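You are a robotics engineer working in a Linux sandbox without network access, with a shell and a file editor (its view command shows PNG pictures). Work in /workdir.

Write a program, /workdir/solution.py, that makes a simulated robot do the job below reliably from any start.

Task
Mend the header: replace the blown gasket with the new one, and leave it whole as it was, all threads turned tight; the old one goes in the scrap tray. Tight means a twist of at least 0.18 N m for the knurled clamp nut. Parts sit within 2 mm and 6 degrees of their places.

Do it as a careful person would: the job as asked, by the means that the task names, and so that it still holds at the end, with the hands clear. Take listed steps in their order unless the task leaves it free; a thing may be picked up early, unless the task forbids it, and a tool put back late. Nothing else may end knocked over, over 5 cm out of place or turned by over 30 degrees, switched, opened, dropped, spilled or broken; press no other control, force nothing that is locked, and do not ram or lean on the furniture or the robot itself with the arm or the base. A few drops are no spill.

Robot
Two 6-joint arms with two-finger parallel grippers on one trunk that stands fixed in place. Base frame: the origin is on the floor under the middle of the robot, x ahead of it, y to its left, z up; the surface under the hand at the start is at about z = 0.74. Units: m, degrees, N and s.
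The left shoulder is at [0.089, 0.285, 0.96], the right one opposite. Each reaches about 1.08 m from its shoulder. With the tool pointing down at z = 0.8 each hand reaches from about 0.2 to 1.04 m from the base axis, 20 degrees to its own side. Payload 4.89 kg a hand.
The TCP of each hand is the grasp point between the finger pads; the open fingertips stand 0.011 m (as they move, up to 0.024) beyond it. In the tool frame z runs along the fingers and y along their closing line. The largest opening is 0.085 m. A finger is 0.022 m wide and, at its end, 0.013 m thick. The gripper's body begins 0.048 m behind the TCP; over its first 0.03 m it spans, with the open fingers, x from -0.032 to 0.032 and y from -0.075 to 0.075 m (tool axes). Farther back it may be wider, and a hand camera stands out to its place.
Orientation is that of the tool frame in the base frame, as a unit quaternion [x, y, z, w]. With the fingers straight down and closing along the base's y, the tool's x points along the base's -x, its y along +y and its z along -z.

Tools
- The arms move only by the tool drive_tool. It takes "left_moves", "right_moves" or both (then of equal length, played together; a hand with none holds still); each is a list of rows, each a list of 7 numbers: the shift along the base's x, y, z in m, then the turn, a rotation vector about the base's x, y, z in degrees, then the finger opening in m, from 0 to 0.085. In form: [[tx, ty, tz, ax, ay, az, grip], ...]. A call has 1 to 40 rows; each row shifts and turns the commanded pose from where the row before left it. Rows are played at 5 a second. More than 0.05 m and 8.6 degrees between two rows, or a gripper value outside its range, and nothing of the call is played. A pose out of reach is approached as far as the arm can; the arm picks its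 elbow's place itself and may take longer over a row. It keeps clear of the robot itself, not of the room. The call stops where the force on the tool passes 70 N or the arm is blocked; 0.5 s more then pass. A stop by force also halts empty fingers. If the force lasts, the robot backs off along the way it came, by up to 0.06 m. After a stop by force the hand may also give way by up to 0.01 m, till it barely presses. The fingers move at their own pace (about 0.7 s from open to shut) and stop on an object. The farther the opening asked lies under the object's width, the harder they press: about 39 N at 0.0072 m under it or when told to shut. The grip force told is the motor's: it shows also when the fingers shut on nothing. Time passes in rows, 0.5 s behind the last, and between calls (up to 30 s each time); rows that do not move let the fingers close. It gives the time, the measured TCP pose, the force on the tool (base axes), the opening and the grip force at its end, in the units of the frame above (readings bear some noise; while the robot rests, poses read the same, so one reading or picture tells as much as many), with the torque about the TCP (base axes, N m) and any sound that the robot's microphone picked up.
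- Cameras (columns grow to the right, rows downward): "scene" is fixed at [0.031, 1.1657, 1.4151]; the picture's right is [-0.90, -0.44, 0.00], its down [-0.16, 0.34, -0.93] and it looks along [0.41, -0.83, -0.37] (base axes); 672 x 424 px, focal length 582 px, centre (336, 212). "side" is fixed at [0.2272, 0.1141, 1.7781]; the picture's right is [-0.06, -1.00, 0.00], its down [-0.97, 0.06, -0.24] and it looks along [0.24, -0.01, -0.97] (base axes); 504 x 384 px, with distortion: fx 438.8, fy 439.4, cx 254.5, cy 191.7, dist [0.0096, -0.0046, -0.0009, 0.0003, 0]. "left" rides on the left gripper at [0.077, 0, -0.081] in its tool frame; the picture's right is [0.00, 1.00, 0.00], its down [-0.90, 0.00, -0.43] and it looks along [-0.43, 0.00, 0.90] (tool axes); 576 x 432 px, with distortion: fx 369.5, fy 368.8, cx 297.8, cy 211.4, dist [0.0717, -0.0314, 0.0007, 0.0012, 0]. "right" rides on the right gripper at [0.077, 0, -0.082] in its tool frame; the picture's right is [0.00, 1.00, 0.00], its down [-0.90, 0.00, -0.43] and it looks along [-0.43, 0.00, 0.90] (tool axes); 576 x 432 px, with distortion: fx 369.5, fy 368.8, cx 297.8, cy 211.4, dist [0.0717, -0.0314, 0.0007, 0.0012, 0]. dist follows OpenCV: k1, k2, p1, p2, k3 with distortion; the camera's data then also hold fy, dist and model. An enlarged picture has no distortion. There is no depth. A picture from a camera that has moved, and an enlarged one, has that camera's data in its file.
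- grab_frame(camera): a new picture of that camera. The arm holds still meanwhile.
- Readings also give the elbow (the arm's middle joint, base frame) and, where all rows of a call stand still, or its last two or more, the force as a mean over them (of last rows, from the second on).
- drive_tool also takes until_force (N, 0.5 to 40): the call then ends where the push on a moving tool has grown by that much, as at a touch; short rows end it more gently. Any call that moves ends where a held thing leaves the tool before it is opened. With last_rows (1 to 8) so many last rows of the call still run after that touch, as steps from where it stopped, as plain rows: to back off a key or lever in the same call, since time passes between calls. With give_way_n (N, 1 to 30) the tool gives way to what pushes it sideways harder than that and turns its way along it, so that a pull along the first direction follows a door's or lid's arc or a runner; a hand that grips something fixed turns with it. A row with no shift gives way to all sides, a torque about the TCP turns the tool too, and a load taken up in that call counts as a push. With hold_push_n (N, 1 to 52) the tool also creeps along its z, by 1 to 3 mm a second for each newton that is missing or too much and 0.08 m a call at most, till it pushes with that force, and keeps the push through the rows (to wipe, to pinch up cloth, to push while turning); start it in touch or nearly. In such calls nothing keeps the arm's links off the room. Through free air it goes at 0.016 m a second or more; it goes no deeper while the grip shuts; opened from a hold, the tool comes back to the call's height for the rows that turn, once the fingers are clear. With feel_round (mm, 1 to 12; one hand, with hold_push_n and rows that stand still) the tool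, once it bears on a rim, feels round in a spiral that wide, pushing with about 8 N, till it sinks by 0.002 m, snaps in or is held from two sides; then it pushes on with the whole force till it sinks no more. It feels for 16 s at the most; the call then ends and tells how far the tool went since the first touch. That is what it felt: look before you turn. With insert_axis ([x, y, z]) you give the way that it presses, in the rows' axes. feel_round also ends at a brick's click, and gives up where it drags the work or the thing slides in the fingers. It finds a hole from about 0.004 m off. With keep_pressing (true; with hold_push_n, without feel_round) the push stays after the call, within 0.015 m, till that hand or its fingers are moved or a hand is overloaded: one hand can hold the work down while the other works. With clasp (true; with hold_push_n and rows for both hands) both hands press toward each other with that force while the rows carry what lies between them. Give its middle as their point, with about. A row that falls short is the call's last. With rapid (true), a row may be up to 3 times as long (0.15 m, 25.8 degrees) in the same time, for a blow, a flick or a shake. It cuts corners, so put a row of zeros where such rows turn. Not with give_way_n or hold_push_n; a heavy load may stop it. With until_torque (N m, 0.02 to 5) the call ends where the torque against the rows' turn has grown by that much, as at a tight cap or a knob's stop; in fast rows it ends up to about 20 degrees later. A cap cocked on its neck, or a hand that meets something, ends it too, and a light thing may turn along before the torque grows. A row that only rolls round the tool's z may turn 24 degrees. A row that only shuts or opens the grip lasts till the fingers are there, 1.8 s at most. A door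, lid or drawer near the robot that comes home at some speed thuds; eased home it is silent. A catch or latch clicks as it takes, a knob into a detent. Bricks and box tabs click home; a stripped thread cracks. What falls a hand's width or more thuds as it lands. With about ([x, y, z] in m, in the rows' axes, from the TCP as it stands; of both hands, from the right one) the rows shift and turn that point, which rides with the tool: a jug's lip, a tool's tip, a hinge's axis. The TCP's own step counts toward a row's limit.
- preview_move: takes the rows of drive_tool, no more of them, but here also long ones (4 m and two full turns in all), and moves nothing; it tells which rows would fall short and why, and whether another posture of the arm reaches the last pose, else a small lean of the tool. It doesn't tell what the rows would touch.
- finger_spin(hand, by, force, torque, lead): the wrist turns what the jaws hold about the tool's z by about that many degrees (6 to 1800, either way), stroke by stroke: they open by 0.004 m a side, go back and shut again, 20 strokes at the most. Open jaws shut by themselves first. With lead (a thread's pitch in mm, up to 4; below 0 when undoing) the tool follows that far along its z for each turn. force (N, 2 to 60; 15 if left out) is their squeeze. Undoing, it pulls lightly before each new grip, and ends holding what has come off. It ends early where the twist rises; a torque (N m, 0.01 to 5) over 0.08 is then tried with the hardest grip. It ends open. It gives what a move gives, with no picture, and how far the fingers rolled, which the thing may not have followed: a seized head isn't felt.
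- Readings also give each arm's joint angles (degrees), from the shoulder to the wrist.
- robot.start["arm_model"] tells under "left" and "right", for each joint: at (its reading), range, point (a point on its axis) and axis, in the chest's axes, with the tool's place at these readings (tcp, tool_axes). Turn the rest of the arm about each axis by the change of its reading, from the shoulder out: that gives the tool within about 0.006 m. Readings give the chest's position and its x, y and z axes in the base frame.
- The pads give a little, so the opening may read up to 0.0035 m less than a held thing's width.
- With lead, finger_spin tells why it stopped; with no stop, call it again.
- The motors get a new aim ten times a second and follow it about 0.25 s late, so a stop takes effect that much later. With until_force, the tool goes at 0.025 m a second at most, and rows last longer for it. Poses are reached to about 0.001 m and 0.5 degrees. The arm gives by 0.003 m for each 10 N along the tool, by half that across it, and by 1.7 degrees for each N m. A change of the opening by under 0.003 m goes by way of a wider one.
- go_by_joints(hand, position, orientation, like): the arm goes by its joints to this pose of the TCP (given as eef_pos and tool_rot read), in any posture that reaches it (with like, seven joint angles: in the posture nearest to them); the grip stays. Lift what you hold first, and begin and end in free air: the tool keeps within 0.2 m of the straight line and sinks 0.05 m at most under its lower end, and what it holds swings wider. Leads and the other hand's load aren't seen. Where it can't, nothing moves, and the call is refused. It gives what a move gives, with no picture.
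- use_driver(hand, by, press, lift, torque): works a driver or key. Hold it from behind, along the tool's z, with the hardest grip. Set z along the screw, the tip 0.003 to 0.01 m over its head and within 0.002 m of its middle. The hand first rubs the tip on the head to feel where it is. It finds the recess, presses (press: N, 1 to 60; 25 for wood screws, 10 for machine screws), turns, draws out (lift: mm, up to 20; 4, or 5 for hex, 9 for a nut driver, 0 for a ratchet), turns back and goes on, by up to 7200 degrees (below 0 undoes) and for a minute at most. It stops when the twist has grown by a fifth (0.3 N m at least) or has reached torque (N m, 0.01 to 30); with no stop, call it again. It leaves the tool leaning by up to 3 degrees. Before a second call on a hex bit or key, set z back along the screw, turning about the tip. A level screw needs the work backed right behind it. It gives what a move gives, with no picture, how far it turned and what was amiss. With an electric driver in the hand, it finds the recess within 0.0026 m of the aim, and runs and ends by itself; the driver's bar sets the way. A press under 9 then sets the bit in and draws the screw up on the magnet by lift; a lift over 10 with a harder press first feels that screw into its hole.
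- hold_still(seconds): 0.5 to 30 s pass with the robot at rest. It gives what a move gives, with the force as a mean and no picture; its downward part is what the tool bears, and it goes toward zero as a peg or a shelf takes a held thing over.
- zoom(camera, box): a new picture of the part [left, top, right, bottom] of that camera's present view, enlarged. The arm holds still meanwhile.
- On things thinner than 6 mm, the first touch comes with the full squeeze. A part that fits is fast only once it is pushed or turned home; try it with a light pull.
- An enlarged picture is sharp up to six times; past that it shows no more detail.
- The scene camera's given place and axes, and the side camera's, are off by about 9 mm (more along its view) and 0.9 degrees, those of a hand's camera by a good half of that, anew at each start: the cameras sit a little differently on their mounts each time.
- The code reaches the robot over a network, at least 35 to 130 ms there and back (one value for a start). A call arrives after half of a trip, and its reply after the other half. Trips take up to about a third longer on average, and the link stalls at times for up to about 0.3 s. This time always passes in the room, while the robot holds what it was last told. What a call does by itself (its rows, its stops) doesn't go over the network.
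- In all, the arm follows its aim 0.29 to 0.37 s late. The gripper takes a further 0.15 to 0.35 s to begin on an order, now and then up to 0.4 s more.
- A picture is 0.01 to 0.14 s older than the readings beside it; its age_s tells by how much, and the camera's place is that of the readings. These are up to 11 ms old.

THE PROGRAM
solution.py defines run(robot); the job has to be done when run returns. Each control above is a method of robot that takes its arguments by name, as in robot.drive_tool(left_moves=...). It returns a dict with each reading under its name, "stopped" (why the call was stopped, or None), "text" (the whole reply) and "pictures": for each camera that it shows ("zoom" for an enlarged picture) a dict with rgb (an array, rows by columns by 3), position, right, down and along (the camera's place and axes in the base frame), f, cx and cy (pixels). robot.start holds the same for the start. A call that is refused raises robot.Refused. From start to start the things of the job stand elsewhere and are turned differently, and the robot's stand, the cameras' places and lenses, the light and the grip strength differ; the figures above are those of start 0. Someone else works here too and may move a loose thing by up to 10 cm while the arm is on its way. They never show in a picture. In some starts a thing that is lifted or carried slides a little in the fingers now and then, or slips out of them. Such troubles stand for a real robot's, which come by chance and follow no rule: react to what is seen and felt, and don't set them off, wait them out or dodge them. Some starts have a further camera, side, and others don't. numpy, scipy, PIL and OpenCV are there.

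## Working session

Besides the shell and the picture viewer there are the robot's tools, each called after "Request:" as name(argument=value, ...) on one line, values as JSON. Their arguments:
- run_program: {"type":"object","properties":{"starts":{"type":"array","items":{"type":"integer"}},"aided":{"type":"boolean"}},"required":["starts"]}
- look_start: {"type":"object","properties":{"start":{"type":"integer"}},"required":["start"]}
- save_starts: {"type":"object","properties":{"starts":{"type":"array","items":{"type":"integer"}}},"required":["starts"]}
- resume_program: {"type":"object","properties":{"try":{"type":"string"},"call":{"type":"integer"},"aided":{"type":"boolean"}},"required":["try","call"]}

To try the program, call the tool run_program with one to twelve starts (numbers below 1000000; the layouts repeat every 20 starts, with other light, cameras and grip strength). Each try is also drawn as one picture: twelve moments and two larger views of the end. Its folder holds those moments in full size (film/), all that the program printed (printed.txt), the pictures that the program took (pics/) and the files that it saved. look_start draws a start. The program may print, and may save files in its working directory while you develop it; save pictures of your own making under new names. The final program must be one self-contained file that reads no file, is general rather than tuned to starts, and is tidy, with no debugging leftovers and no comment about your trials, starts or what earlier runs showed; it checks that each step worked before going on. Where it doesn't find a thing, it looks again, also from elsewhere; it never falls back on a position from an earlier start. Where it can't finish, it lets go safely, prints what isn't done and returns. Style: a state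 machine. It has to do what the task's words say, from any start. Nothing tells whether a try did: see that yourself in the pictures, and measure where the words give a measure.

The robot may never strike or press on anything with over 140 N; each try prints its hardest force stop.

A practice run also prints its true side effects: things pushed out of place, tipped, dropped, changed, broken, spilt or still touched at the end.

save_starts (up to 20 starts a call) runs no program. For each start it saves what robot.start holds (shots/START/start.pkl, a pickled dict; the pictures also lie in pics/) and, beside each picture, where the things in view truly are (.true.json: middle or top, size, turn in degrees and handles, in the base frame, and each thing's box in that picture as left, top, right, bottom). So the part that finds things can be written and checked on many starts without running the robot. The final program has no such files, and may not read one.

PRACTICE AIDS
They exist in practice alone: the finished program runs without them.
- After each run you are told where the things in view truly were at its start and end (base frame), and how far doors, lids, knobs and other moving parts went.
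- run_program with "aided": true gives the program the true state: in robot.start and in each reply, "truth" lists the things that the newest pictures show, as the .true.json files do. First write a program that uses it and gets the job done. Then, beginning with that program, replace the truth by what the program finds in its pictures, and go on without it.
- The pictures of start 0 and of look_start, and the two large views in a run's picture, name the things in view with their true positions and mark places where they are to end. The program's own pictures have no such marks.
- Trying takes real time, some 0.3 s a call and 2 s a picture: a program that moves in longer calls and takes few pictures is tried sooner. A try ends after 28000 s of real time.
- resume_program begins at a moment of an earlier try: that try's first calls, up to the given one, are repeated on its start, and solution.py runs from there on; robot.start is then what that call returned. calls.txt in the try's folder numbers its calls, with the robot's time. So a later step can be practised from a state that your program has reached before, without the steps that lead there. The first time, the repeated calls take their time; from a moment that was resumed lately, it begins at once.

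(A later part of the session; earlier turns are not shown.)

```bash
cd /workdir/dev; cat job.py
```

```text
# ---------------------------------------------------------------- the job

TRAVEL = 0.15
TIGHT = 0.3
LEANS = (0, 10, -10, 15, -15, 20, -20, 25, -25)
TURN_FROM, TURN_TO = -18, 60
FINGER_ROOM = Shape([Prism(rounded_box(11, 34, 2), 0, 20)], [ring(rounded_box(11, 34, 2), 20)])


class Part:
    """A loose thing: its place on the header, where it was last seen, and where it is to wait."""

    def __init__(self, name, kind, place=None, pose=None):
        self.name, self.kind, self.shape = name, kind, kind.shape
        self.place, self.pose, self.spot = place, pose, None

    def alike(self, pose):
        """The poses that look the same as this one."""
        return [pose * Pose(R=turn("z", angle)) for angle in range(0, 360, max(30, self.shape.period))]

    def on_studs(self, pose=None):
        if not self.place:
            return False
        off = self.place.inv() * (pose or self.pose)
        half = self.shape.period / 2
        return (np.hypot(*off.p[:2]) < 0.003 and (half < 1 or abs((off.yaw + half) % (2 * half) - half) < 5)
                and -0.003 < off.p[2] < STUD_TOP - self.kind.seat and off.tilt < 25)

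    def gap(self):
        """How high over its place on the header it is."""
        return self.pose.p[2] - self.place.p[2]

    def fallen(self):
        return self.kind.handle is not None and self.pose.tilt > 25

    def rising(self):
        """Which of its own axes has to come up next, when it has fallen over."""
        return [0, 1, 0] if self.pose.tilt > 135 else UP


class Job:
    """A state machine: each state is a method that returns the next one."""

    def __init__(self, robot):
        self.robot, self.arm = robot, Arm(robot, "left")
        self.mount = self.arm.pose.inv() * camera_pose(robot.start["pictures"]["left"])
        self.wood, self.header, self.bench = WOOD, None, None
        self.views, self.parts, self.steps, self.bad_grips = [], [], [], []
        self.old = self.tray = self.rest = None
        self.part = self.goal = self.held = None
        self.tries = self.stops = 0

    def run(self):
        state = self.find_header
        try:
            while state:
                try:
                    state = state()
                except Slipped:
                    state = self.recover
                except Stopped:
                    self.stops += 1
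                    if self.stops > 3 or not self.part:
                        raise
                    state = self.back_off
        except (Trouble, self.robot.Refused) as trouble:
            self.give_up(trouble)

    def count_try(self, failure, limit=24):
        self.tries += 1
        if self.tries > limit:
            raise Trouble(failure)

    @property
    def level(self):
        """The height of the bench."""
        return self.header.p[2]

    def standing(self, without=None):
        """The shapes and poses of what is known to stand on the bench."""
        things = [(BASE, self.header)] + [(REST, self.rest)] * bool(self.rest)
        return things + [(part.shape, self.arm.pose * self.held if self.held and part is self.part else part.pose)
                         for part in self.parts if part is not without and part.pose]

    # ---- looking

    def look(self):
        picture = self.robot.grab_frame(camera=self.arm.hand)["pictures"][self.arm.hand]
        return View(picture, self.arm.pose, self.arm.read("opening"), self.mount, self.wood)

    def look_at(self, point, distance, yaw=0, lean=0):
        """A picture with the fingers pointing at a place; leant outward if the arm needs that."""
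        axis = unit(np.cross(point - self.arm.chain.point[0], UP))
        for outward in range(0, 50, 5):
            R = Rot.from_rotvec(axis * outward, degrees=True) * hand_rotation(yaw, lean)
            pose = Pose(point - R.apply([0, 0, distance]), R)
            if self.arm.reaches(pose):
                self.arm.move(pose, rest=2)
                break
        return self.look()

    def overviews(self):
        """Pictures from high up of the bench round the header, one after the other."""
        for dx, dy, lean in ((-0.17, -0.02, 20), (-0.17, -0.22, 20), (-0.13, -0.12, 5),
                             (-0.17, 0.15, 20), (-0.02, -0.1, 20), (-0.02, 0.08, 20), (-0.3, -0.1, 20)):
            yield self.look_at(self.header.p + [dx, dy, 0], 0.33, lean=lean)

    def onto_bench(self, view, part, pose):
        """The pose that looks the same from the camera, but has the part touch the bench."""
        sight = pose.apply(part.shape.middle) - view.eye
        return Pose(pose.p + sight * (self.level - part.shape.bottom(pose)) / sight[2], pose.R)

    def confirm(self, view, part, guess, freedom=(4, 4, 3, 2, 2, 12)):
        """A sighting of the part, if the picture shows it near this pose and it can lie so."""
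        others = [thing for thing in self.standing(part) if thing[0] is not REST]
        view = view.behind(others)
        seen = fit([view], part.shape, guess, freedom)
        if seen.support < 0.3:
            return None
        if part.on_studs(seen.pose):
            centred = Pose([*part.place.p[:2], seen.pose.p[2]], seen.pose.R)
            seen = fit([view], part.shape, centred, np.minimum(freedom, (0.3, 0.3, 4, 2, 2, 4)))
        elif part.shape.bottom(seen.pose) < self.level + 0.003:
            seen = fit([view], part.shape, self.onto_bench(view, part, seen.pose), (2, 2, 0, 0, 0, 2), FINE)
        buried = not part.on_studs(seen.pose) and clearance(seen.pose.apply(part.shape.core), others).min() < -0.003
        astray = self.bench and self.bench.beyond_rim(seen.pose.p) > 0.03
        return seen if seen.support > 0.45 and view.painted(part.shape, seen.pose) > 0.5 and not buried and not astray else None

    def guesses(self, view, part):
        """Poses worth trying for a part, the less likely kinds later: on the studs, lying on the bench, leaning on something."""
        if self.bench and part.place:
            yield [part.place.raised(height) for height in np.arange(0, STUD_TOP - part.kind.seat, 0.006)]
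        if part.kind is NUT:
            places = chain(*(self.likely(view, part, lie) for lie in NUT.lies if lie[0] % 180 == 0))
            yield (way for pose in places if view.painted(part.shape, pose) > 0.4 for way in self.all_ways(view, part, pose))
        else:
            found = [self.likely(view, part, lie) for lie in part.kind.lies]
            yield chain(*found)
            yield (self.best_leaning(view, part, pose) for poses in found for pose in poses[:2])

    def likely(self, view, part, lie):
        """The likeliest poses in the whole picture of the part lying in one way."""
        axis, height = view.axes[:, 2], view.eye[2] - self.level
        lying = Pose(view.eye - axis * height / axis[2], turn("xy", lie[:2]))
        return sweep(view, part.shape, lying.raised(self.level + lie[2] - part.shape.bottom(lying)), 0.9 * height, 4)

    def all_ways(self, view, part, pose):
        """Each way in which a small round part can lie at this place in the picture."""
        for roll, pitch, _ in part.kind.lies:
            for yaw in range(0, 360, 30 if roll % 180 else 360):
                R = turn("xyz", (roll, pitch, yaw)) * pose.R.inv()
                yield self.onto_bench(view, part, pose.turned(R, pose.apply(part.shape.middle)))

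    def best_leaning(self, view, part, pose):
        """The tilted pose near a level one that fits the picture best."""
        tilted = [pose.turned(turn("zxz", (-way, 16, way)), pose.apply(part.shape.middle)) for way in range(0, 360, 45)]
        return best_of(fit([view], part.shape, self.onto_bench(view, part, guess), (5, 5, 5, 8, 8, 5), (6, 5, 4, 3, 2, 1.3))
                       for guess in tilted).pose

    def spot(self, view, part):
        """The best sighting of the part in a picture, if there is one."""
        best = None
        for guesses in chain([[part.pose]] * bool(part.pose), self.guesses(view, part)):
            seen = best_of(self.confirm(view, part, guess) for guess in guesses)
            if seen and (not best or seen.support > best.support + 0.05):
                best = seen
            if best and best.support > 0.7:
                break
        return best

    def search(self, part, *views):
        """Finds a part in these pictures, or else from higher up."""
        for pictures in chain([views], ([view] for view in self.overviews())):
            seen = best_of(self.spot(view, part) for view in pictures)
            if seen and len(pictures) > 1 and part.kind is not TRAY:
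                seen = fit(pictures, part.shape, seen.pose, (8, 8, 8, 0.5, 0.5, 4), (6, 5, 4, 3, 2, *FINE))
            if seen:
                part.pose = min(part.alike(seen.pose), key=(part.pose or self.header).angle)
                if part.kind is NEW_GASKET and abs(part.pose.p[2] - self.level - REST_TOP) < 0.005:
                    self.rest = Pose([*part.pose.p[:2], self.level], turn("z", part.pose.yaw))
                return
        raise Trouble(f"the {part.name} is nowhere to be seen")

    def see_hold(self):
        """Measures how the part lies in the fingers now."""
        hand = self.arm.pose
        pose, support = track(self.look(), self.part.shape, hand * self.held, (6, 1, 6, 4, 6, 4), hand.R)
        if support > 0.5:
            self.held = hand.inv() * pose
        self.part.pose = hand * self.held
        return support > 0.5

    # ---- choosing poses

    def aloft(self, hand):
        """This pose of the hand at a height at which it and its load clear the studs."""
        below = -self.part.shape.bottom(Pose(R=hand.R) * self.held) if self.held else 0
        return hand.raised(self.level + max(TRAVEL, STUD_TOP + 0.012 + below) - hand.p[2])

    def best_hand(self, choices):
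        """Of some poses of the hand, each with a cost: the one in reach with room round it, upright, and the least turn."""
        standing, opening, rated = self.standing(self.part), self.part.kind.wide, []
        for cost, hand in choices:
            q = self.arm.chain.solve(self.aloft(hand))
            if q is not None and self.arm.reaches(hand):
                for points, wanted, weight in ((finger_points(opening), 8, 0.2), (hand_points(opening), 20, 0.07)):
                    cost += weight * max(0, wanted - self.bench.room(hand.apply(points), standing) / MM) ** 2
                rated.append((cost + 0.5 * (180 - hand.tilt) + 0.01 * abs(q[-1] - self.arm.joints[-1]), len(rated), hand))
        if not rated:
            raise Trouble(f"the hand cannot reach where it must for the {self.part.name}")
        return min(rated)[2]

    def grip_at(self, point, yaw, lean):
        """The hand's pose that has the ends of its pads at a point, or as near as the bench allows."""
        R = hand_rotation(yaw, lean)
        hand = Pose(point - R.apply([0, 0, PAD]), R)
        return hand.raised(max(0, self.level + 0.0014 - hand.apply(finger_points(self.part.kind.wide))[:, 2].min()))

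    def upright_grips(self, pose):
        kind = self.part.kind
        for lean in LEANS:
            for angle in range(0, 360, 30 if kind is NUT else 180):
                point = pose.apply(UP * (kind.hold - PAD)) + UP * 0.008 * abs(np.sin(np.radians(lean)))
                yield 0, self.grip_at(point, pose.yaw + angle, lean)

    def fallen_grips(self, pose):
        """The grips by which a fallen part can be turned up, and dearer ones that only serve to carry it."""
        for same in self.part.alike(pose):
            x, y, _ = -same.R.apply(self.part.rising())
            point, yaw = same.apply(np.multiply(self.part.kind.handle, MM)), np.degrees(np.arctan2(y, x))
            yield 0, self.grip_at(point, yaw, TURN_FROM)
            for angle, lean in ((0, 0), (0, 15), (180, 0), (180, 15), (180, -15)):
                yield 30, self.grip_at(point, yaw + angle, lean)

    def best_grip(self):
        """The best pose of the hand for gripping the part; one that hides it or has failed before comes last."""
        part, choices = self.part, []
        for cost, hand in (self.fallen_grips if part.fallen() else self.upright_grips)(part.pose):
            unseen = hidden(part.pose.apply(part.shape.points[::5]), (hand * self.mount).p, self.standing(part)).mean()
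            failed = sum(bad.apart(hand) < 0.006 and bad.angle(hand) < 20 for bad in self.bad_grips)
            choices.append((cost + 15 * unseen + 8 * failed, hand))
        return self.best_hand(choices)

    def hand_for(self, pose):
        """The best pose of the hand that puts the held part so; turned end for end only if need be."""
        return self.best_hand((8 * (i > 0 and self.part.kind is not NUT), same * self.held.inv())
                              for i, same in enumerate(self.part.alike(pose)))

    def make_room(self, part, lying, hands, yaws=(0, 45, -45, 90, -90, 135, -135, 180)):
        """How to shift and turn a part and some poses of the hand, given round the header's foot, to where all have room."""
        kept = [(shape, other.spot) for other in self.parts if other.spot and other is not part for shape in (other.shape, FINGER_ROOM)]
        whole = np.vstack([finger_points(part.kind.wide), hand_points(part.kind.wide)])
        points = np.vstack([lying.apply(part.shape.points[::2]), *[hand.apply(whole) for hand in hands]]) - self.header.p
        for spot in self.bench.spots(points, yaws, self.standing(part if self.held else None) + kept):
            shift = spot * Pose(-self.header.p)
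            if np.hypot(*spot.p[:2]) > 0.27 and all(self.arm.reaches((shift * hand).raised(z)) for hand in hands for z in (0, TRAVEL)):
                return shift
        raise Trouble(f"there is no room on the bench for the {part.name}")

    # ---- moving

    def rise(self):
        if self.arm.aim.p[2] < self.aloft(self.arm.aim).p[2] - 0.003:
            self.arm.go(self.aloft(self.arm.aim), 0.02, rest=1)

    def travel(self, hand):
        """Goes, high enough, to straight above a pose of the hand."""
        self.rise()
        self.arm.go(self.aloft(hand), 0.03, rest=2)

    def come_down(self, hand, free):
        """Comes down to a pose from above, feeling its way for the last stretch; true if it got about there."""
        if self.arm.aim.p[2] > hand.p[2] + free:
            self.arm.go(hand.raised(free), 0.02)
        self.arm.feel(hand.p[2], 6, 0.004)
        return self.arm.pose.p[2] < hand.p[2] + 0.0055

    def set_down(self, hand):
        """Lowers the held part till it touches; true if that was not long before this pose of the hand."""
        self.arm.go(hand.raised(0.05), 0.02)
        if not self.arm.feel(hand.p[2] + 0.006, 5, 0.004):
            self.arm.feel(hand.p[2] - 0.005, 4, 0.0015)
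        return self.arm.pose.p[2] < hand.p[2] + 0.004

    def slide_to(self, z):
        """Takes the held part straight up or down, easing it where it binds; true if it got there."""
        for _ in range(4):
            if not self.arm.feel(z, 12, 0.005):
                return True
< truncated lines 292-327 >
...rt > 0.5 and view.painted(HEADER, pose) > 0.5:
                    self.header = Pose([*pose.p[:2], BENCH_Z], pose.R)
                    return self.measure_header
        raise Trouble("the header is nowhere to be seen")

    def measure_header(self):
        """Looks at the header from all round: that tells how the camera sits, and then where the studs are."""
        self.views = list(islice(self.overviews(), 3))
        stands = ((0.17, 0, 0), (0.11, 0, -25), (0.12, 0, 18), (0.11, -60, 0), (0.1, 45, 0), (0.12, 90, -25), (0.1, 90, 0))
        close = [self.look_at(self.header.p + UP * 0.06, *stand) for stand in stands]
        self.views += close
        self.mount, agreeing = calibrate(self.views, self.mount)
        tints = close[0].tint.reshape(-1, 2)
        self.wood = np.median(tints[np.linalg.norm(tints - WOOD, axis=1) < 0.15], axis=0)
        for view in self.views:
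            view.wood = self.wood
        guess = best_of(fit(close, HEADER, pose, (6, 6, 6, 0, 0, 5), (5, 4, 3))
                        for pose in sweep(close[0], HEADER, self.header, 0.04, 1) + [self.header])
        self.header, support = fit(close, HEADER, guess.pose, (5, 5, 5, 0, 0, 5))
        if agreeing > 300 and support > 0.5:
            return self.survey_bench
        self.count_try("the header cannot be measured", 3)
        return self.find_header

    def survey_bench(self):
        """Finds the new gasket and the tray, and keeps room for the parts that come off."""
        def seated(name, kind, x=0):
            place = self.header * Pose([x * MM, 0, kind.seat])
            return Part(name, kind, place, place)

        nuts = [seated(name, NUT, x) for name, x in zip(("first nut", "second nut"), STUDS[::-1])]
        yoke, casting, self.old = seated("yoke", YOKE), seated("casting", CASTING), seated("old gasket", OLD_GASKET)
        new, self.tray = Part("new gasket", NEW_GASKET, self.old.place), Part("scrap tray", TRAY)
        self.parts = [*nuts, yoke, casting, self.old, new, self.tray]
        self.steps = ([(part, "the bench") for part in (*nuts, yoke, casting)] + [(self.old, "the tray")]
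                      + [(part, "the header") for part in (new, casting, yoke, *nuts, nuts[0])])
        for part in (new, self.tray):
            self.search(part, *self.views[:3])
        self.bench = Bench(self.header.p, self.views, self.standing())
        for part in (casting, yoke, *nuts):
            part.spot = self.make_room(part, self.header, [self.header * Pose(UP * part.kind.hold, DOWN)]) * self.header
        return self.begin_step

    # ---- states: taking one part to its goal

    def begin_step(self):
        if not self.steps:
            return self.finish
        (self.part, self.goal), self.tries, self.bad_grips = self.steps[0], 0, []
        return self.find

    def end_step(self):
        self.part.spot = self.part.pose if self.goal == "the bench" else None
        self.steps.pop(0)
        return self.begin_step

    def find(self):
        """Looks at the part from right above it, and decides what it needs."""
        part, expected = self.part, self.part.pose
        self.count_try(f"the {part.name} does not get to {self.goal}")
        self.arm.grip = part.kind.wide
        self.travel(self.best_grip())
        self.search(part, self.look())
        if part.pose.apart(expected) > 0.015 or self.arm.pose.p[2] > self.level + 2 * TRAVEL:
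            return self.find
        if part.kind is NUT and part.on_studs():
            return self.unscrew if self.goal == "the bench" else self.screw_down
        return self.end_step if self.arrived() else self.grasp

    def arrived(self):
        part = self.part
        if self.goal == "the header":
            return part.on_studs() and part.gap() < 0.002 and part.pose.tilt < 4
        if self.goal == "the tray":
            return (np.abs((self.tray.pose.inv() * part.pose).apply(part.shape.points)) < [0.07, 0.05, 0.022]).all()
        return part.pose.p[2] < self.level + 0.003 and part.pose.tilt < 8

    def grasp(self):
        part, hand = self.part, self.best_grip()
        if np.linalg.norm((hand.p - self.arm.aim.p)[:2]) > 0.01 or hand.angle(self.arm.aim) > 8:
            self.travel(hand)
        self.bad_grips.append(hand)
        if not self.come_down(hand, 0.04):
            return self.find
        self.arm.settle(hand.p, level=True)
        seen = self.confirm(self.look(), part, part.pose, (3, 3, 1, 1, 1, 3))
        if not seen or seen.pose.apart(part.pose) > 0.005:
            return self.find
        if not part.on_studs():
            self.arm.settle(hand.p + seen.pose.p - part.pose.p, level=True)
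        part.pose = seen.pose
        if not self.take_hold():
            return self.find
        self.bad_grips.pop()
        return self.lift

    def lift(self):
        part, start = self.part, self.arm.aim
        if part.kind is CASTING and part.on_studs() and self.old.on_studs():
            self.shed_gasket()
        if not self.slide_to(self.aloft(start).p[2]):
            self.arm.feel(start.p[2], 8)
            self.let_go()
            return self.find
        return self.carry

    def carry(self):
        """Looks at how the part is held, and sends it on its way."""
        self.arm.drive(self.arm.still())
        self.see_hold()
        if self.part.fallen():
            return self.turn_up
        return {"the header": self.put_on, "the bench": self.lay_down, "the tray": self.scrap}[self.goal]

    def shed_gasket(self):
        """The old gasket may cling to the casting; rubbing its holes along the studs strips it off."""
        start, across, grip = self.arm.aim, self.header.R.apply([0, 0.004, 0]), self.arm.grip
        seat = self.header.apply(ring(lozenge(17, 8), 31, 1)[:, :3])
        for rub in ([*across, 0, 0, 0], [*-across, 0, 0, 0], [0, 0, 0, 0, 0, 4], [0, 0, 0, 0, 0, -4]) * 4:
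            self.slide_to(start.p[2] + 0.046)
            self.arm.drive(self.arm.still())
            view, casting = self.look(), self.arm.pose * self.held
            bare = seat[view.behind([(BASE, self.header), (CASTING.shape, casting), (OLD_GASKET.shape, casting.raised(-0.003))]).shows(seat)]
            if len(bare) < 3 or view.colour("rust", bare).mean() > view.colour("steel", bare).mean():
                return
            self.slide_to(start.p[2] + 0.008)
            self.arm.drive([[*rub, grip]] + [[0, 0, 0.004, 0, 0, 0, grip]] * 5 + [[*np.negative(rub), grip]])
        raise Trouble("the old gasket does not come off the casting")

    def turn_up(self):
        """Sets a fallen part down a quarter turn nearer upright or, held the wrong way for that, where the right grip has room."""
        part, lean = self.part, lean_for(self.arm.aim.R.inv().apply(UP))
        needed = lean_for(self.held.R.apply(part.rising()))
        turning = needed > lean and abs(lean - TURN_FROM) < 2
        hand = Pose(R=hand_rotation(0, min(needed, TURN_TO) if turning else lean))
        points = np.vstack([(hand * self.held).apply(part.shape.points), hand.apply(finger_points(self.arm.read("opening")))])
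        hand.p = self.header.p - [*points[:, :2].mean(0), points[:, 2].min()]
        hands = [hand] if turning else [hand, next(self.fallen_grips(hand * self.held))[1]]
        hand = self.make_room(part, hand * self.held, hands, range(0, 360, 15)) * hand
        self.travel(upright(hand))
        self.travel(hand)
        self.set_down(hand)
        self.let_go()
        return self.find

    def lay_down(self):
        part = self.part
        self.count_try(f"the {part.name} cannot be laid down")
        lying = Pose(self.header.p, turn("z", part.pose.yaw))
        spot = self.make_room(part, lying, [lying * self.held.inv()]) * lying
        if self.lay_at(spot):
            return self.find
        self.bench.blocked.append((FINGER_ROOM, spot))
        return self.lay_down

    def scrap(self):
        self.count_try(f"the {self.part.name} does not go into the tray")
        expected = self.tray.pose
        self.travel(self.hand_for(expected))
        self.search(self.tray, self.look())
        floor = Pose([*self.tray.pose.p[:2], self.level + TRAY_FLOOR], turn("z", self.tray.pose.yaw))
        return self.find if self.tray.pose.apart(expected) < 0.015 and self.lay_at(floor) else self.scrap

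    def lay_at(self, goal):
        """Lays the held part down and lets go of it; false if something is in the way."""
        part = self.part
        self.travel(self.hand_for(goal))
        self.see_hold()
        hand = self.hand_for(goal)
        hand = hand.raised(max(0, goal.p[2] - hand.apply(finger_points(self.arm.read("opening")))[:, 2].min()))
        if not self.set_down(hand) and not (self.see_hold() and part.shape.bottom(part.pose) < goal.p[2] + 0.003):
            return False
        self.let_go()
        part.pose = part.pose.raised(goal.p[2] - part.pose.p[2])
        return True

    def put_on(self):
        """Threads the held part over the studs and takes it down to its place; failing that, has it gripped afresh."""
        part, tips = self.part, self.level + STUD_TOP
        for aside in ((0, 0), (0, 0), (1, 0), (-1, 0), (0, 1), (0, -1)):
            over = Pose([*part.place.p[:2] + np.multiply(aside, MM), tips + 0.005], part.place.R)
            if self.thread_on(over):
                break
        else:
            return self.lay_down
        seated = self.arm.aim.p[2] - part.gap()
        for force in (4,) if part.kind is NUT else (6, 6, 6):
            self.arm.feel(seated - 0.002, force, 0.003)
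            if self.arm.pose.p[2] < seated + 0.002:
                break
        self.let_go()
        if part.kind is not NUT:
            part.pose = min(part.alike(part.place), key=part.pose.angle)
        return self.find

    def thread_on(self, over):
        """Brings the held part to this pose over the studs and lowers it; true if they have entered its holes."""
        if self.part.pose.apart(over) > 0.02:
            self.travel(self.hand_for(over))
        for _ in range(3):
            before = self.held
            self.see_hold()
            hand = self.hand_for(over)
            if hand.apart(self.arm.pose) < 0.001 and before.apart(self.held) < 0.001:
                break
            self.arm.go(hand, 0.01)
            self.arm.settle(hand.p)
        for force in (6, 6, 8):
            if not self.arm.feel(hand.p[2] - 0.011, force):
                break
        if self.see_hold() and self.part.pose.p[2] < over.p[2] - 0.0085 and self.part.pose.tilt < 8:
            return True
        self.arm.go(hand.raised(0.005), 0.005)
        return False

    def over_nut(self, sense):
        """Brings the open hand round a nut on its stud, the wrist wound back for a stroke in this sense."""
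        part = self.part
        hand = upright(Pose([*part.place.p[:2], part.pose.p[2] + NUT.hold + 0.001], self.arm.aim.R))
        self.travel(hand)
        self.arm.drive(self.arm.roll(-sense * self.arm.wrist_room(-sense)))
        if not self.come_down(Pose(hand.p, self.arm.aim.R), 0.02):
            return False
        self.arm.settle(hand.p)
        return True

    def regrip(self, degrees):
        """Rows that let go of the nut, turn back and grip it again."""
        return self.arm.still(NUT.wide) + self.arm.roll(degrees, grip=NUT.wide) + self.arm.still(NUT.tight)

    def unscrew(self):
        """Turns the nut up its stud stroke by stroke, till a light pull lifts it."""
        part, arm = self.part, self.arm
        if not self.over_nut(1) or not arm.shut(NUT.tight):
            arm.open(NUT.wide)
            return self.find
        stroke, risen = arm.wrist_room(1), part.gap()
        while risen < STUD_TOP - NUT.seat - 0.004:
            arm.drive(arm.roll(stroke, PITCH))
            risen += PITCH * stroke / 360
            z = arm.aim.p[2]
            if risen > 0.006 and arm.holding:
                if not arm.feel(z + 0.004, 5, 0.001):
                    part.pose = part.place.raised(risen + 0.004)
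                    return self.lift if self.take_hold() else self.find
                arm.go(arm.aim.raised(z - arm.aim.p[2]))
            arm.drive(self.regrip(-stroke))
        arm.open(NUT.wide)
        return self.find

    def screw_down(self):
        """Runs the nut down its stud and, once it is seen to sit on the yoke, turns it tight."""
        part, arm = self.part, self.arm
        if not self.over_nut(-1):
            return self.find
        stroke, left = arm.wrist_room(-1), part.gap()
        if left > 0.0008 and arm.shut(NUT.tight):
            arm.go(arm.aim.raised(-0.001))
            while not arm.drive(arm.roll(-stroke, PITCH, pace=23.5 if left > 0.0015 else 14), until_torque=0.15):
                left -= PITCH * stroke / 360
                if left < -0.002:
                    break
                arm.drive(self.regrip(stroke))
            arm.open(NUT.wide)
            arm.drive(arm.roll(max(0, arm.wrist_room(1) - 150)) + arm.still())
        seen = self.confirm(self.look(), part, part.place.raised(max(0, left)), (0.3, 0.3, 4, 0.3, 0.3, 0))
        part.pose = seen.pose if seen else part.pose
        if not seen or part.gap() > 0.0015:
            return self.find
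        arm.settle(part.place.p + UP * (NUT.hold + 0.001))
        part.pose = part.place
        return self.end_step if arm.tighten(TIGHT) else self.find

    def recover(self):
        """The part has left the fingers: it is looked for where it fell."""
        self.let_go()
        self.arm.drive(self.arm.still())
        self.search(self.part, self.look())
        return self.find

    def back_off(self):
        """A move was stopped: the hand goes up and begins that part's move anew."""
        self.arm.move(self.arm.aim.raised(0.03), 0.01)
        return self.carry if self.held else self.find

    def finish(self):
        """Takes the hand away and checks the whole."""
        self.arm.open(NUT.wide)
        self.rise()
        view = self.look_at(self.header.p + UP * 0.06, 0.17, lean=-15)
        pose, support = fit([view], HEADER, self.header, (2, 2, 2, 0, 0, 2))
        whole = support > 0.5 and pose.apart(self.header) < 0.002 and view.painted(HEADER, pose) > 0.5
        print("The header is mended." if whole else "All steps are done, but the header does not look as it did.")
        return None

    def give_up(self, trouble):
        """Sets down what the hand holds, takes the hand away and tells what is left."""
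        self.arm.loaded = False
        with suppress(Trouble, self.robot.Refused):
            if self.held:
                self.arm.feel(self.level + 0.02, 5, 0.004)
                self.let_go()
            elif self.bench:
                self.arm.open(max(self.arm.grip, NUT.wide))
                self.rise()
        left = ", ".join(f"{part.name} to {goal}" for part, goal in dict.fromkeys(self.steps)) or "the whole job"
        print(f"Stopped: {trouble}. Not done: {left}.")


def run(robot):
    Job(robot).run()
```

```bash
cd /workdir/dev; sed -n 285,332p job.py; cat hook.py drops.py; cat lib.py tr.py mk.py ed.py t10.py t12.py t5.py
```

```text
        return self.arm.pose.p[2] < hand.p[2] + 0.004

    def slide_to(self, z):
        """Takes the held part straight up or down, easing it where it binds; true if it got there."""
        for _ in range(4):
            if not self.arm.feel(z, 12, 0.005):
                return True
            back = np.sign(self.arm.aim.p[2] - z) * 0.002
            self.arm.drive([[*way, self.arm.grip] for way in ([0, 0, back, 0, 0, 0], [0, 0, 0, 0.7, 0.7, 0],
                                                             [0, 0, 0, -1.4, -1.4, 0], [0, 0, 0, 0.7, 0.7, 0])])
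        return False

    def take_hold(self):
        if not self.arm.shut(self.part.kind.tight):
            self.arm.open(self.part.kind.wide)
            return False
        self.arm.loaded = True
        held = self.arm.pose.inv() * self.part.pose
        axis = held.R.apply(UP)
        self.held = held.turned(Rot.align_vectors(axis * [1, 0, 1], axis)[0], UP * PAD)  # the pads set it square
        return True

    def let_go(self):
        """Opens the fingers and takes the hand up; one that leans far is drawn back first, and set upright."""
        self.part.pose, self.held = self.arm.pose * self.held, None
        self.arm.open(self.part.kind.wide)
        if self.arm.aim.tilt < 145:
            self.arm.go(self.arm.aim * Pose([0, 0, -0.04]), 0.01)
            self.rise()
            self.arm.go(upright(self.arm.aim))
        self.rise()

    # ---- states: getting to know the bench

    def find_header(self):
        other = Arm(self.robot, "right")
        other.move(Pose([0.45, -0.5, 1.1], other.aim.R))
        self.arm.reply = other.reply
        for x, y in ((0.45, 0.1), (0.65, 0.1), (0.3, 0.1), (0.5, 0.4), (0.5, -0.15)):
            view = self.look_at(np.array([x, y, BENCH_Z]), 0.41)
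            for guess in sweep(view, HEADER, Pose([x + 0.12, y, BENCH_Z]), 0.45, 3):
                pose, support = fit([view], HEADER, guess, (10, 10, 8, 0, 0, 8), (5, 4, 3, 2, 1.5))
                if support > 0.5 and view.painted(HEADER, pose) > 0.5:
                    self.header = Pose([*pose.p[:2], BENCH_Z], pose.R)
                    return self.measure_header
        raise Trouble("the header is nowhere to be seen")

    def measure_header(self):


# ================= development hooks (not part of the final program)
import json as _json, pickle as _pickle, traceback as _tb
_NAMES={'new gasket':'new gasket','old gasket':'blown gasket','casting':'header casting','yoke':'clamp yoke','first nut':'knurled clamp nut','second nut':'knurled clamp nut','scrap tray':'scrap tray'}
_HALF={'new gasket':(0,0,1),'old gasket':(0,0,1),'casting':(0,29,16.5),'yoke':(0,0,17),'first nut':(0,0,8),'second nut':(0,0,8),'scrap tray':(0,0,4)}
class _Proxy:
    def __init__(s,robot): s._r=robot; s.start=robot.start; s.Refused=robot.Refused; s.log=[]; s.n=0; s.t=0; s.job=None; s.truth={}; s.state=''; s.trace=open('trace.txt','w'); s.calls=0
    def say(s,*a): print('%.0f'%s.t,'#%d'%s.calls,*a,file=s.trace,flush=True)
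    def __getattr__(s,name):
        f=getattr(s._r,name)
        def g(**k):
            r=f(**k); s.t=r.get('t',s.t); j=s.job; s.calls+=1
            for nm in set(_NAMES.values()):
                c=[t for t in r.get('truth') or [] if t['name']==nm]
                if c: s.truth[nm]=c
            if name=='grab_frame':
                s.n+=1; p=dict(r['pictures'][k['camera']]); h=j.arm.pose
                p.update(tcp=h.p,quat=h.R.as_quat(),truth=r.get('truth'),opening=j.arm.read('opening'),mount=[*j.mount.p,*j.mount.R.as_quat()],wood=j.wood)
                p['rgb']=cv2.imencode('.png',p['rgb'])[1]
                tag='p%03d_%s_%s'%(s.n,s.state.replace('_',''),j.part.name.replace(' ','') if j.part else ''); _pickle.dump(p,open(tag+'.pkl','wb')); s.say('  pic',tag)
            elif 'left_eef_pos' in r:
                s.log.append(dict(t=s.t,n=s.calls,call=name,state=s.state,pos=r['left_eef_pos'],quat=r['left_tool_rot'],F=r['left_wrist_force'],T=r['left_ft_torque'],op=r['left_opening'],gf=r['left_grasp_force'],stopped=r['stopped'],sound=r.get('sound'),truth=[(t['name'],t.get('centre') or t.get('top'),t['yaw'],t.get('tilt')) for t in r.get('truth') or [] if t['name'] in _NAMES.values()]))
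                if r['stopped']: s.say('  stop',r['left_eef_pos'],r['left_wrist_force'],r['left_ft_torque'],r['stopped'].split('): ')[-1][:60])
                if r.get('sound'): s.say('  SOUND',r['sound']); print('SOUND',s.t,r['sound'])
            return r
        return g
    def err(s,part):
        if not part or not part.pose: return ''
        out='at %s yaw %.1f tilt %.1f'%(np.round(part.pose.p*1e3,1),part.pose.yaw,part.pose.tilt)
        mid=part.pose.apply(np.array(_HALF[part.name])*MM); T=[(np.array(t.get('centre') or t['top']),t) for t in s.truth.get(_NAMES[part.name],[])]
        if T:
            c,raw=min(T,key=lambda t:np.linalg.norm(t[0]-mid)); per=part.shape.period
            out+=' err %s %.1f tilt %s'%(np.round((mid-c)*1e3,1),(part.pose.yaw-raw['yaw']+per/2)%per-per/2,raw.get('tilt'))
        return out
def run(robot):
    np.set_printoptions(suppress=True)
    R=_Proxy(robot); job=R.job=Job(R); seq=[]
    rng=np.random.default_rng(int(abs(sum(robot.start['left_eef_pos']))*1e4)+int(robot.start['pictures']['left']['rgb'].sum()%1000)); asked=[]
    A=job.arm; drive0=A.drive; plan={'at':None,'n':0}
    def arm_drop():
        nm=job.part.name; plan['at']=None
        if plan['n']<DROP.get('max',0) and list(asked).count(nm)<2 and rng.random()<DROP.get((nm,job.goal),DROP.get(nm,DROP.get('any',0))): plan['at']=rng.uniform(*DROP.get('way',(0.04,0.3)))
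    def drive(rows,**o):
        rows=np.array(rows,float)
        if A.loaded and plan['at'] is not None:
            way=np.cumsum(np.linalg.norm(rows[:,:3],axis=1)); k=np.searchsorted(way,plan['at']); plan['at']-=way[-1]
            if k<len(rows):
                k=max(0,k-2); rows=rows[:k+4].copy(); rows[k:,6]=min(0.085,A.read('opening')+0.008); A.loaded=False; plan['at']=None; plan['n']+=1; asked.append(job.part.name)
                drive0(rows,**o); drive0(A.still()*2); R.say('  DROP',job.part.name,np.round(A.pose.p,3)); seq.append('drop'); raise Slipped
        return drive0(rows,**o)
    A.drive=drive
    def wrap(name):
        f=getattr(job,name)
        def g(*a,**k):
            R.state=name; R.say(name.upper(),job.part.name if job.part else '',job.goal,R.err(job.part)); seq.append(name)
            if name=='lift': arm_drop()
            return f(*a,**k)
        setattr(job,name,g)
    for name in STATES: wrap(name)
    def note(name):
        f=getattr(job,name)
        def g(*a,**k):
            r=f(*a,**k)
            if name=='see_hold': R.say('  hold',r,np.round(job.held.p*1e3,1),R.err(job.part))
            elif name=='thread_on': R.say('  thread_on',r)
            else: R.say('  '+name,getattr(a[0] if a else None,'name',''),R.err(a[0]) if a else '')
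            seq.append(name); return r
        setattr(job,name,g)
    for name in ('see_hold','search','shed_gasket','thread_on'): note(name)
    _fit=fit
    def spy(views,shape,start,freedom,*a,**k):
        r=_fit(views,shape,start,freedom,*a,**k)
        if (not a or a[0] is FINE) and r[1]>0.45: R.say('    fit %.2f paint %.2f'%(r[1],views[0].painted(shape,r[0])),np.round(r[0].p*1e3,1),'tilt %.0f'%r[0].tilt)
        return r
    globals()['fit']=spy
    try: job.run()
    except Exception: print(_tb.format_exc()[-900:])
    finally:
        _json.dump(R.log,open('log.json','w')); print('t %.0f'%R.t,{k:seq.count(k) for k in ('find','drop','recover','turn_up','back_off')})
STATES=('find_header','measure_header','survey_bench','find','grasp','lift','lay_down','scrap','turn_up','put_on','unscrew','screw_down','recover','back_off','finish')
DROP={}
DROP={'max':4,'any':0.4,'way':(0.04,0.28)}
import sys,glob,pickle,os,json,time
exec(''.join(open(f'/workdir/dev/{n}.py').read() for n in ('geo','shapes','see','motion','bench','job')))
SHAPES={'new gasket':NEW_GASKET.shape,'old gasket':OLD_GASKET.shape,'casting':CASTING.shape,'yoke':YOKE.shape,'nut':NUT.shape,'tray':TRAY.shape}
np.set_printoptions(suppress=True,linewidth=200,precision=2)
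def files(run,tag): return sorted(glob.glob(f'/workdir/runs/{run}/p*_{tag}.pkl'))
def pk(f):
    p=pickle.load(open(f,'rb'))
    if p['rgb'].ndim<3: p['rgb']=cv2.imdecode(p['rgb'],1)
    return p
def mount(run):
    f=f'/workdir/runs/{run}/mount2.json'
    if not os.path.exists(f):
        V=[load(x,Pose()) for x in files(run,'[sv]?')]; m=V[0].hand.inv()*camera_pose(pk(files(run,'s0')[0]))
        for v in V: v.set_mount(m)
        m,n=calibrate(V,m); json.dump([*m.p,*m.R.as_quat()],open(f,'w'))
    m=json.load(open(f)); return Pose(m[:3],Rot.from_quat(m[3:]))
def load(f,m=None):
    p=pk(f)
    if 'mount' in p:
        q=pk(sorted(glob.glob(os.path.dirname(f)+'/p*.pkl'))[-1]) if int(os.path.basename(f)[1:4])<14 else p
        v=View(p,Pose(p['tcp'],Rot.from_quat(p['quat'])),p['opening'],Pose(q['mount'][:3],Rot.from_quat(q['mount'][3:])),q['wood']); v.truth=p['truth']; v.name='/'.join(f.split('/')[-2:])[4:-4]; v.opening=p['opening']; return v
    pass; v=View(p,Pose(p['tcp'],Rot.from_quat(p['quat'])),p['opening'],mount(f.split('/')[-2]) if m is None else m,WOOD); v.truth=p['truth']; v.wood=wood(f.split('/')[-2]); v.name='/'.join(f.split('/')[-2:])[4:-4]; v.opening=p['opening']; return v
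NAMES={'new gasket':'new gasket','old gasket':'blown gasket','casting':'header casting','yoke':'clamp yoke','nut':'knurled clamp nut','tray':'scrap tray'}
HALF={'new gasket':(0,0,1),'old gasket':(0,0,1),'casting':(0,29,16.5),'yoke':(0,0,17),'nut':(0,0,8),'tray':(0,0,4)}
def truth(v,k):
    return [Pose(t.get('centre') or t['top'],turn('z',t['yaw']))*Pose(-np.array(HALF[k])*MM) for t in v.truth or [] if t['name']==NAMES[k]]
def draw(v,items,sc=2,box=None):
    im=cv2.resize(v.rgb,None,fx=sc,fy=sc,interpolation=cv2.INTER_CUBIC)
    for sh,pose in items:
        e=sh.edges_from(pose.inv().apply(v.eye))[0]; e=e[v.shows(pose.apply(e))]
        for u in (v.project(pose.apply(e[:,:3]))+.5)*sc-.5: cv2.circle(im,tuple(np.round(u).astype(int).tolist()),1,(0,255,255) if sh.paint else (255,0,255),-1)
    if box: im=np.ascontiguousarray(im[int(box[1]*sc):int(box[3]*sc),int(box[0]*sc):int(box[2]*sc)])
    cv2.putText(im,v.name,(4,14),0,0.5,(255,255,0),1); return im
def sheet(ims,cols,out='/workdir/pics/m.png'):
    ims=list(ims)
    while len(ims)%cols: ims.append(ims[0]*0)
    cv2.imwrite(out,np.vstack([np.hstack(ims[j:j+cols]) for j in range(0,len(ims),cols)])[:,:,::-1])
def diff(a,b,period=360):
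    return np.r_[(a.p-b.p)*1e3,(a.yaw-b.yaw+period/2)%period-period/2,a.tilt]

import functools
@functools.cache
def wood(run):
    p=pk(files(run,'v0')[0]); t=View(p,Pose(),0.08,Pose(),WOOD).tint.reshape(-1,2); return np.median(t[np.linalg.norm(t-WOOD,axis=1)<0.15],0)

KEY={'firstnut':0,'secondnut':1,'yoke':2,'casting':3,'oldgasket':4,'newgasket':5}
TN=['nut','nut','yoke','casting','old gasket','new gasket','tray']
class FakeArm: pass
def mock(run):
    F=sorted(glob.glob(f'/workdir/runs/{run}/p*.pkl')); V=[load(f) for f in F if 'measureheader' in f][-10:]
    j=Job.__new__(Job); j.held=j.part=j.bench=j.rest=None; j.bad_grips=[]
    y=truth(V[3],'yoke')[0]; j.header=Pose([*y.p[:2],0.74],y.R); j.header=fit(V[3:],HEADER,j.header,(5,5,5,0,0,5)).pose
    def seated(name,kind,x=0): pl=j.header*Pose([x*MM,0,kind.seat]); return Part(name,kind,pl,pl)
    j.parts=[seated('first nut',NUT,35),seated('second nut',NUT,-35),seated('yoke',YOKE),seated('casting',CASTING),seated('old gasket',OLD_GASKET),seated('new gasket',NEW_GASKET),Part('scrap tray',TRAY)]
    j.parts[5].pose=None; j.views=V; j.files=F; j.old,j.tray=j.parts[4],j.parts[6]
    return j
def sync(j,v,cur=None):
    for i,(p,n) in enumerate(zip(j.parts,TN)):
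        T=truth(v,n)
        if n=='nut':
            if i==cur or cur not in (0,1):
                T=[t for t in T if t.apart(j.parts[1-i].pose)>0.01] if i==cur else [t for t in T if t.apart(p.pose)<0.01]
                if T: p.pose=min(T,key=p.pose.apart)
        elif T: p.pose=T[0]
# tr.py RUN [n lines] [from time]: compact trace from the last DROP/RECOVER on
import sys,re,glob
run=sys.argv[1]; n=int(sys.argv[2]) if len(sys.argv)>2 else 20
L=[l.rstrip() for l in open(f'/workdir/runs/{run}/trace.txt')]
t0=float(sys.argv[3]) if len(sys.argv)>3 else max([float(l.split()[0]) for l in L if 'RECOVER' in l] or [0])
out=[]; pic=''
for l in L:
    if float(l.split()[0])<t0 or '  fit' in l: continue
    if '  pic' in l: pic=l.split()[-1][:4]; continue
    l=re.sub(r'\s+',' ',l); w=l.split()
    if w[2].isupper() and w[2] not in('DROP','SOUND'):
        out.append([w[0]+' '+w[2]]); continue
    l=' '.join(w[2:]).replace('the force on the tool changed by as much as was asked; the c','touch')
    l=re.sub(r'^(search) [a-z ]+? at',pic+r' \1',l); l=re.sub(r'^hold',pic+' hold',l); l=re.sub(r'(?<=\d)\.\d?(?=[ \]])','',l) if not l.startswith(('stop','DROP')) else re.sub(r'\] \[.*\]',']',l)[:90]
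    (out[-1] if out else out).append(l) if out else None
print('==',run)
for o in out[:n]: print(' | '.join(o))
import sys,glob,pickle,cv2,numpy as np
# usage: mk.py cols scale run/tag ... ; tag may carry :l,t,r,b
def get(spec):
    spec,*box=spec.split(':'); d,tag=spec.split('/'); k=0
    if '#' in tag: tag,k=tag.split('#'); k=int(k)
    f=sorted(glob.glob(f'/workdir/runs/{d}/*_{tag}.pkl') or glob.glob(f'/workdir/runs/{d}/{tag}*.pkl'))[k]
    im=pickle.load(open(f,'rb'))['rgb']
    if im.ndim<3: im=cv2.imdecode(im,1)
    im=np.ascontiguousarray(im[:,:,::-1])
    if box: l,t,r,b=map(int,box[0].split(',')); im=cv2.resize(im[t:b,l:r],(576,432),interpolation=cv2.INTER_CUBIC)
    return cv2.resize(im,(576,432)),d.split('_')[1]+' '+f.split('/')[-1][:-4]
cols,sc=int(sys.argv[1]),float(sys.argv[2]); ims=[]
for s in sys.argv[3:]:
    im,n=get(s); im=cv2.resize(im,None,fx=sc,fy=sc,interpolation=cv2.INTER_AREA); cv2.putText(im,n,(4,14),0,0.5,(0,255,255),1); ims.append(im)
while len(ims)%cols: ims.append(ims[0]*0)
cv2.imwrite('/workdir/pics/m.png',np.vstack([np.hstack(ims[j:j+cols]) for j in range(0,len(ims),cols)]))
def edit(name,*pairs):
    s=open(name if name.endswith('.py') else '/workdir/dev/'+name+'.py').read()
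    for a,b in pairs:
        assert s.count(a)==1,(name,s.count(a),a[:60])
        s=s.replace(a,b)
    open(name if name.endswith('.py') else '/workdir/dev/'+name+'.py','w').write(s)
def between(name,a,b):
    s=open(name if name.endswith('.py') else '/workdir/dev/'+name+'.py').read(); i=s.index(a); return s[i:s.index(b,i)] if b else s[i:]
# finds parts from scratch in pictures where they lie on the bench; compares with the truth
from lib import *
import collections
def setup(run):
    j=mock(run)
    for i in (5,6): j.search(j.parts[i],*j.views[:3])
    j.bench=Bench(j.header.p,j.views,j.standing()); return j
def test(j,f,i,show=None):
    v=load(f); p=j.parts[i]; raw=[t for t in v.truth or [] if t['name']==NAMES[TN[i]]]
    for q,n in zip(j.parts,TN):
        T=[t for t in v.truth or [] if t['name']==NAMES[n] and not t.get('tilt')]
        if n!='nut' and q is not p and T: q.pose=Pose(T[0].get('centre') or T[0]['top'],turn('z',T[0]['yaw']))*Pose(-np.array(HALF[n])*MM)
    if i<2 and len(raw)==2:
        raw.sort(key=lambda t:-t['tilt']); j.parts[1-i].pose=Pose(raw[1]['centre'])*Pose([0,0,-.008])
    if not raw: return
    p.pose=p.place; t0=time.time(); p.pose=p.place.raised(0.3); s=j.spot(v,p); t=raw[0]
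    if s: print(v.name,'sup %.2f paint %.2f'%(s.support,v.painted(p.shape,s.pose)),'err',np.round((s.pose.apply(np.array(HALF[TN[i]])*MM)-t['centre'])*1e3,1),'tilt %.0f/%d'%(s.pose.tilt,t['tilt']),'%.1fs'%(time.time()-t0),flush=True)
    else: print(v.name,'NONE tilt',t['tilt'],'%.1fs'%(time.time()-t0),flush=True)
    if show is not None: show.append(draw(v,[(p.shape,s.pose)] if s else [],0.8))
if __name__=='__main__':
    show=[]
    for spec in sys.argv[1:]:
        run,ns=spec.split(':'); j=setup(run)
        for n in ns.split(','):
            f=glob.glob(f'/workdir/runs/{run}/p{int(n):03d}_*.pkl')[0]; test(j,f,KEY[f[:-4].split('_')[-1]],show)
    sheet(show,3)
from t10 import *
ims=[]
for run in sys.argv[1:]:
    j=mock(run); start=pickle.load(open(sorted(glob.glob('/workdir/shots/*/start.pkl'))[0],'rb'))
    class Rb: pass
    rb=Rb(); rb.start=start; j.arm=Arm(rb,'left'); j.survey_bench(); v=j.views[0]
    ims.append(draw(v,[(p.shape,p.spot) for p in j.parts if p.spot],0.8)); print(run,[np.round((p.spot.p-j.header.p)[:2]*1e3).tolist() for p in j.parts if p.spot])
sheet(ims,3)
from lib import *
import collections
R=collections.defaultdict(list)
for run in sys.argv[1:]:
    j=mock(run); t0=time.time()
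    for i in (5,6):
        j.search(j.parts[i],*j.views[:3]); T=[t for v in j.views for t in truth(v,TN[i])][0]; R['survey',TN[i]].append([1,1,*diff(j.parts[i].pose,T,180)])
    j.bench=Bench(j.header.p,j.views,j.standing()); t1=time.time()
    for f in j.files:
        _,st,nm=os.path.basename(f)[:-4].split('_')
        if nm not in KEY or st=='finish': continue
        v=load(f); i=KEY[nm]; sync(j,v,i); p=j.parts[i]; T=p.pose
        if not truth(v,TN[i]): continue
        g=T.nudged(np.random.default_rng(len(f)).normal(size=6)*[1,1,1,0,0,1],Rot.identity())
        if st in ('find','grasp','screwdown'):
            s=j.confirm(v,p,g); key=st+(' studs' if p.on_studs() else ' bench')
        else:
            s=track(v,p.shape,g,(6,1,6,2,6,4),v.hand.R); key='hand'
        if not s or s.support<0.5: print('miss',v.name); continue
        R[key,TN[i]].append([s.support,v.behind(j.standing(p)).painted(p.shape,s.pose),*diff(s.pose,T,p.shape.period)])
    print(run,'%.1f %.1f'%(t1-t0,time.time()-t1))
for k in sorted(R):
    a=np.array(R[k]); print('%-28s'%str(k),len(a),'sup',np.percentile(a[:,0],[0,50]),'paint %.2f'%a[:,1].min(),'mean',a[:,2:].mean(0),'max',np.abs(a[:,2:]).max(0))
```

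```bash
cd /workdir; ls; ls -d */ | head -30; ls runs 2>/dev/null | tail -30
```

```text
__pycache__
dev
dev_v1
pics
runs
shots
solution.py
start0
__pycache__/
dev/
dev_v1/
pics/
runs/
shots/
start0/
022_start15
022_start16
022_start17
022_start18
022_start19
022_start20
022_start21
022_start22
022_start23
022_start24
022_start25
022_start32
023_start18
023_start26
023_start27
023_start28
023_start29
023_start30
024_start18
024_start26
024_start27
024_start28
024_start29
024_start30
024_start31
024_start33
024_start34
024_start35
024_start36
024_start37
```

```bash
cd /workdir/dev; python3 tr.py 024_start18 14; python3 tr.py 024_start26 8; python3 tr.py 024_start36 8; ls ../runs/024_start26/*.pkl | sed -n 30,44p | xargs -n1 basename | tr '\n' ' '; ls ../runs/024_start36/*.pkl | sed -n 28,36p | xargs -n1 basename | tr '\n' ' '
```

```text
== 024_start18
293 RECOVER | p022 search [301 257 755] yaw 119 tilt 179 err [ 0 -0 -0] -0 tilt 180
297 FIND | p023 search [301 257 755] yaw 120 tilt 179 err [ 0 -0 -0] 0 tilt 180
302 GRASP
313 LIFT | p025 hold True [-0 -0 15] at [300 257 879] yaw 120 tilt 178 err [-0 0 -1] 0 tilt 180
320 TURN_UP
347 FIND | p026 search [296 255 755] yaw 119 tilt 178 err [-0 0 -0] -0 tilt 180
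349 GRASP
358 LIFT | p028 hold True [-0 0 16] at [297 254 879] yaw 119 tilt 178 err [-0 -0 -0] -0 tilt 180
365 TURN_UP
392 FIND | p029 search [296 256 755] yaw 120 tilt 178 err [ 0 0 -0] 0 tilt 180
394 GRASP
403 FIND | p030 search [297 256 755] yaw 120 tilt 178 err [ 0 0 -0] 0 tilt 180
407 GRASP
413 FIND | p031 search [296 256 755] yaw 120 tilt 178 err [-0 0 -0] 0 tilt 180
== 024_start26
358 RECOVER | p035 search [460 176 771] yaw -74 tilt 179 err [-0 0 -1 ] 0 tilt 180
361 FIND | p036 search [461 176 771] yaw -75 tilt 179 err [ 0 0 -1] 0 tilt 180
377 GRASP
387 LIFT | p038 hold False [-44 -0 -0] at [460 176 891] yaw -74 tilt 179 err [10 2 20 ] 0 tilt 123
394 TURN_UP | stop [0.4567, 0.1845, 0.8209] touch
417 FIND | p040 search [494 178 761] yaw -91 tilt 105 err [ 0 -0 0] -0 tilt 105
434 FIND | p042 search [494 178 761] yaw -91 tilt 105 err [0 0 0] -0 tilt 105
463 FIND | p044 search [494 178 761] yaw -91 tilt 105 err [-0 0 0] -0 tilt 105
== 024_start36
310 RECOVER | p029 search [378 34 770] yaw -131 tilt 179 err [ 0 -0 -1] -0 tilt 180
312 FIND | p030 search [379 33 770] yaw -131 tilt 179 err [ 0 -1 -1] -0 tilt 180
327 GRASP
334 LIFT | p032 hold False [-45 0 -1] at [379 34 890] yaw -131 tilt 179 err [ 8 -7 19] 0 tilt 124
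341 TURN_UP | stop [0.4063, 0.0181, 0.8197] touch
364 FIND | p034 search [447 22 760] yaw -78 tilt 105 err [ 0 -0 -0] 0 tilt 105
384 FIND | p036 search [447 21 760] yaw -78 tilt 105 err [ 0 -0 -0] 0 tilt 105
419 FIND | p038 search [447 22 760] yaw -78 tilt 105 err [-0 0 -0] 0 tilt 105
p030_grasp_casting.pkl p031_lift_casting.pkl p032_lift_casting.pkl p033_lift_casting.pkl p034_lift_casting.pkl p035_recover_casting.pkl p036_find_casting.pkl p037_grasp_casting.pkl p038_lift_casting.pkl p039_find_casting.pkl p040_find_casting.pkl p041_find_casting.pkl p042_find_casting.pkl p043_find_casting.pkl p044_find_casting.pkl p028_lift_casting.pkl p029_recover_casting.pkl p030_find_casting.pkl p031_grasp_casting.pkl p032_lift_casting.pkl p033_find_casting.pkl p034_find_casting.pkl p035_find_casting.pkl p036_find_casting.pkl 
```

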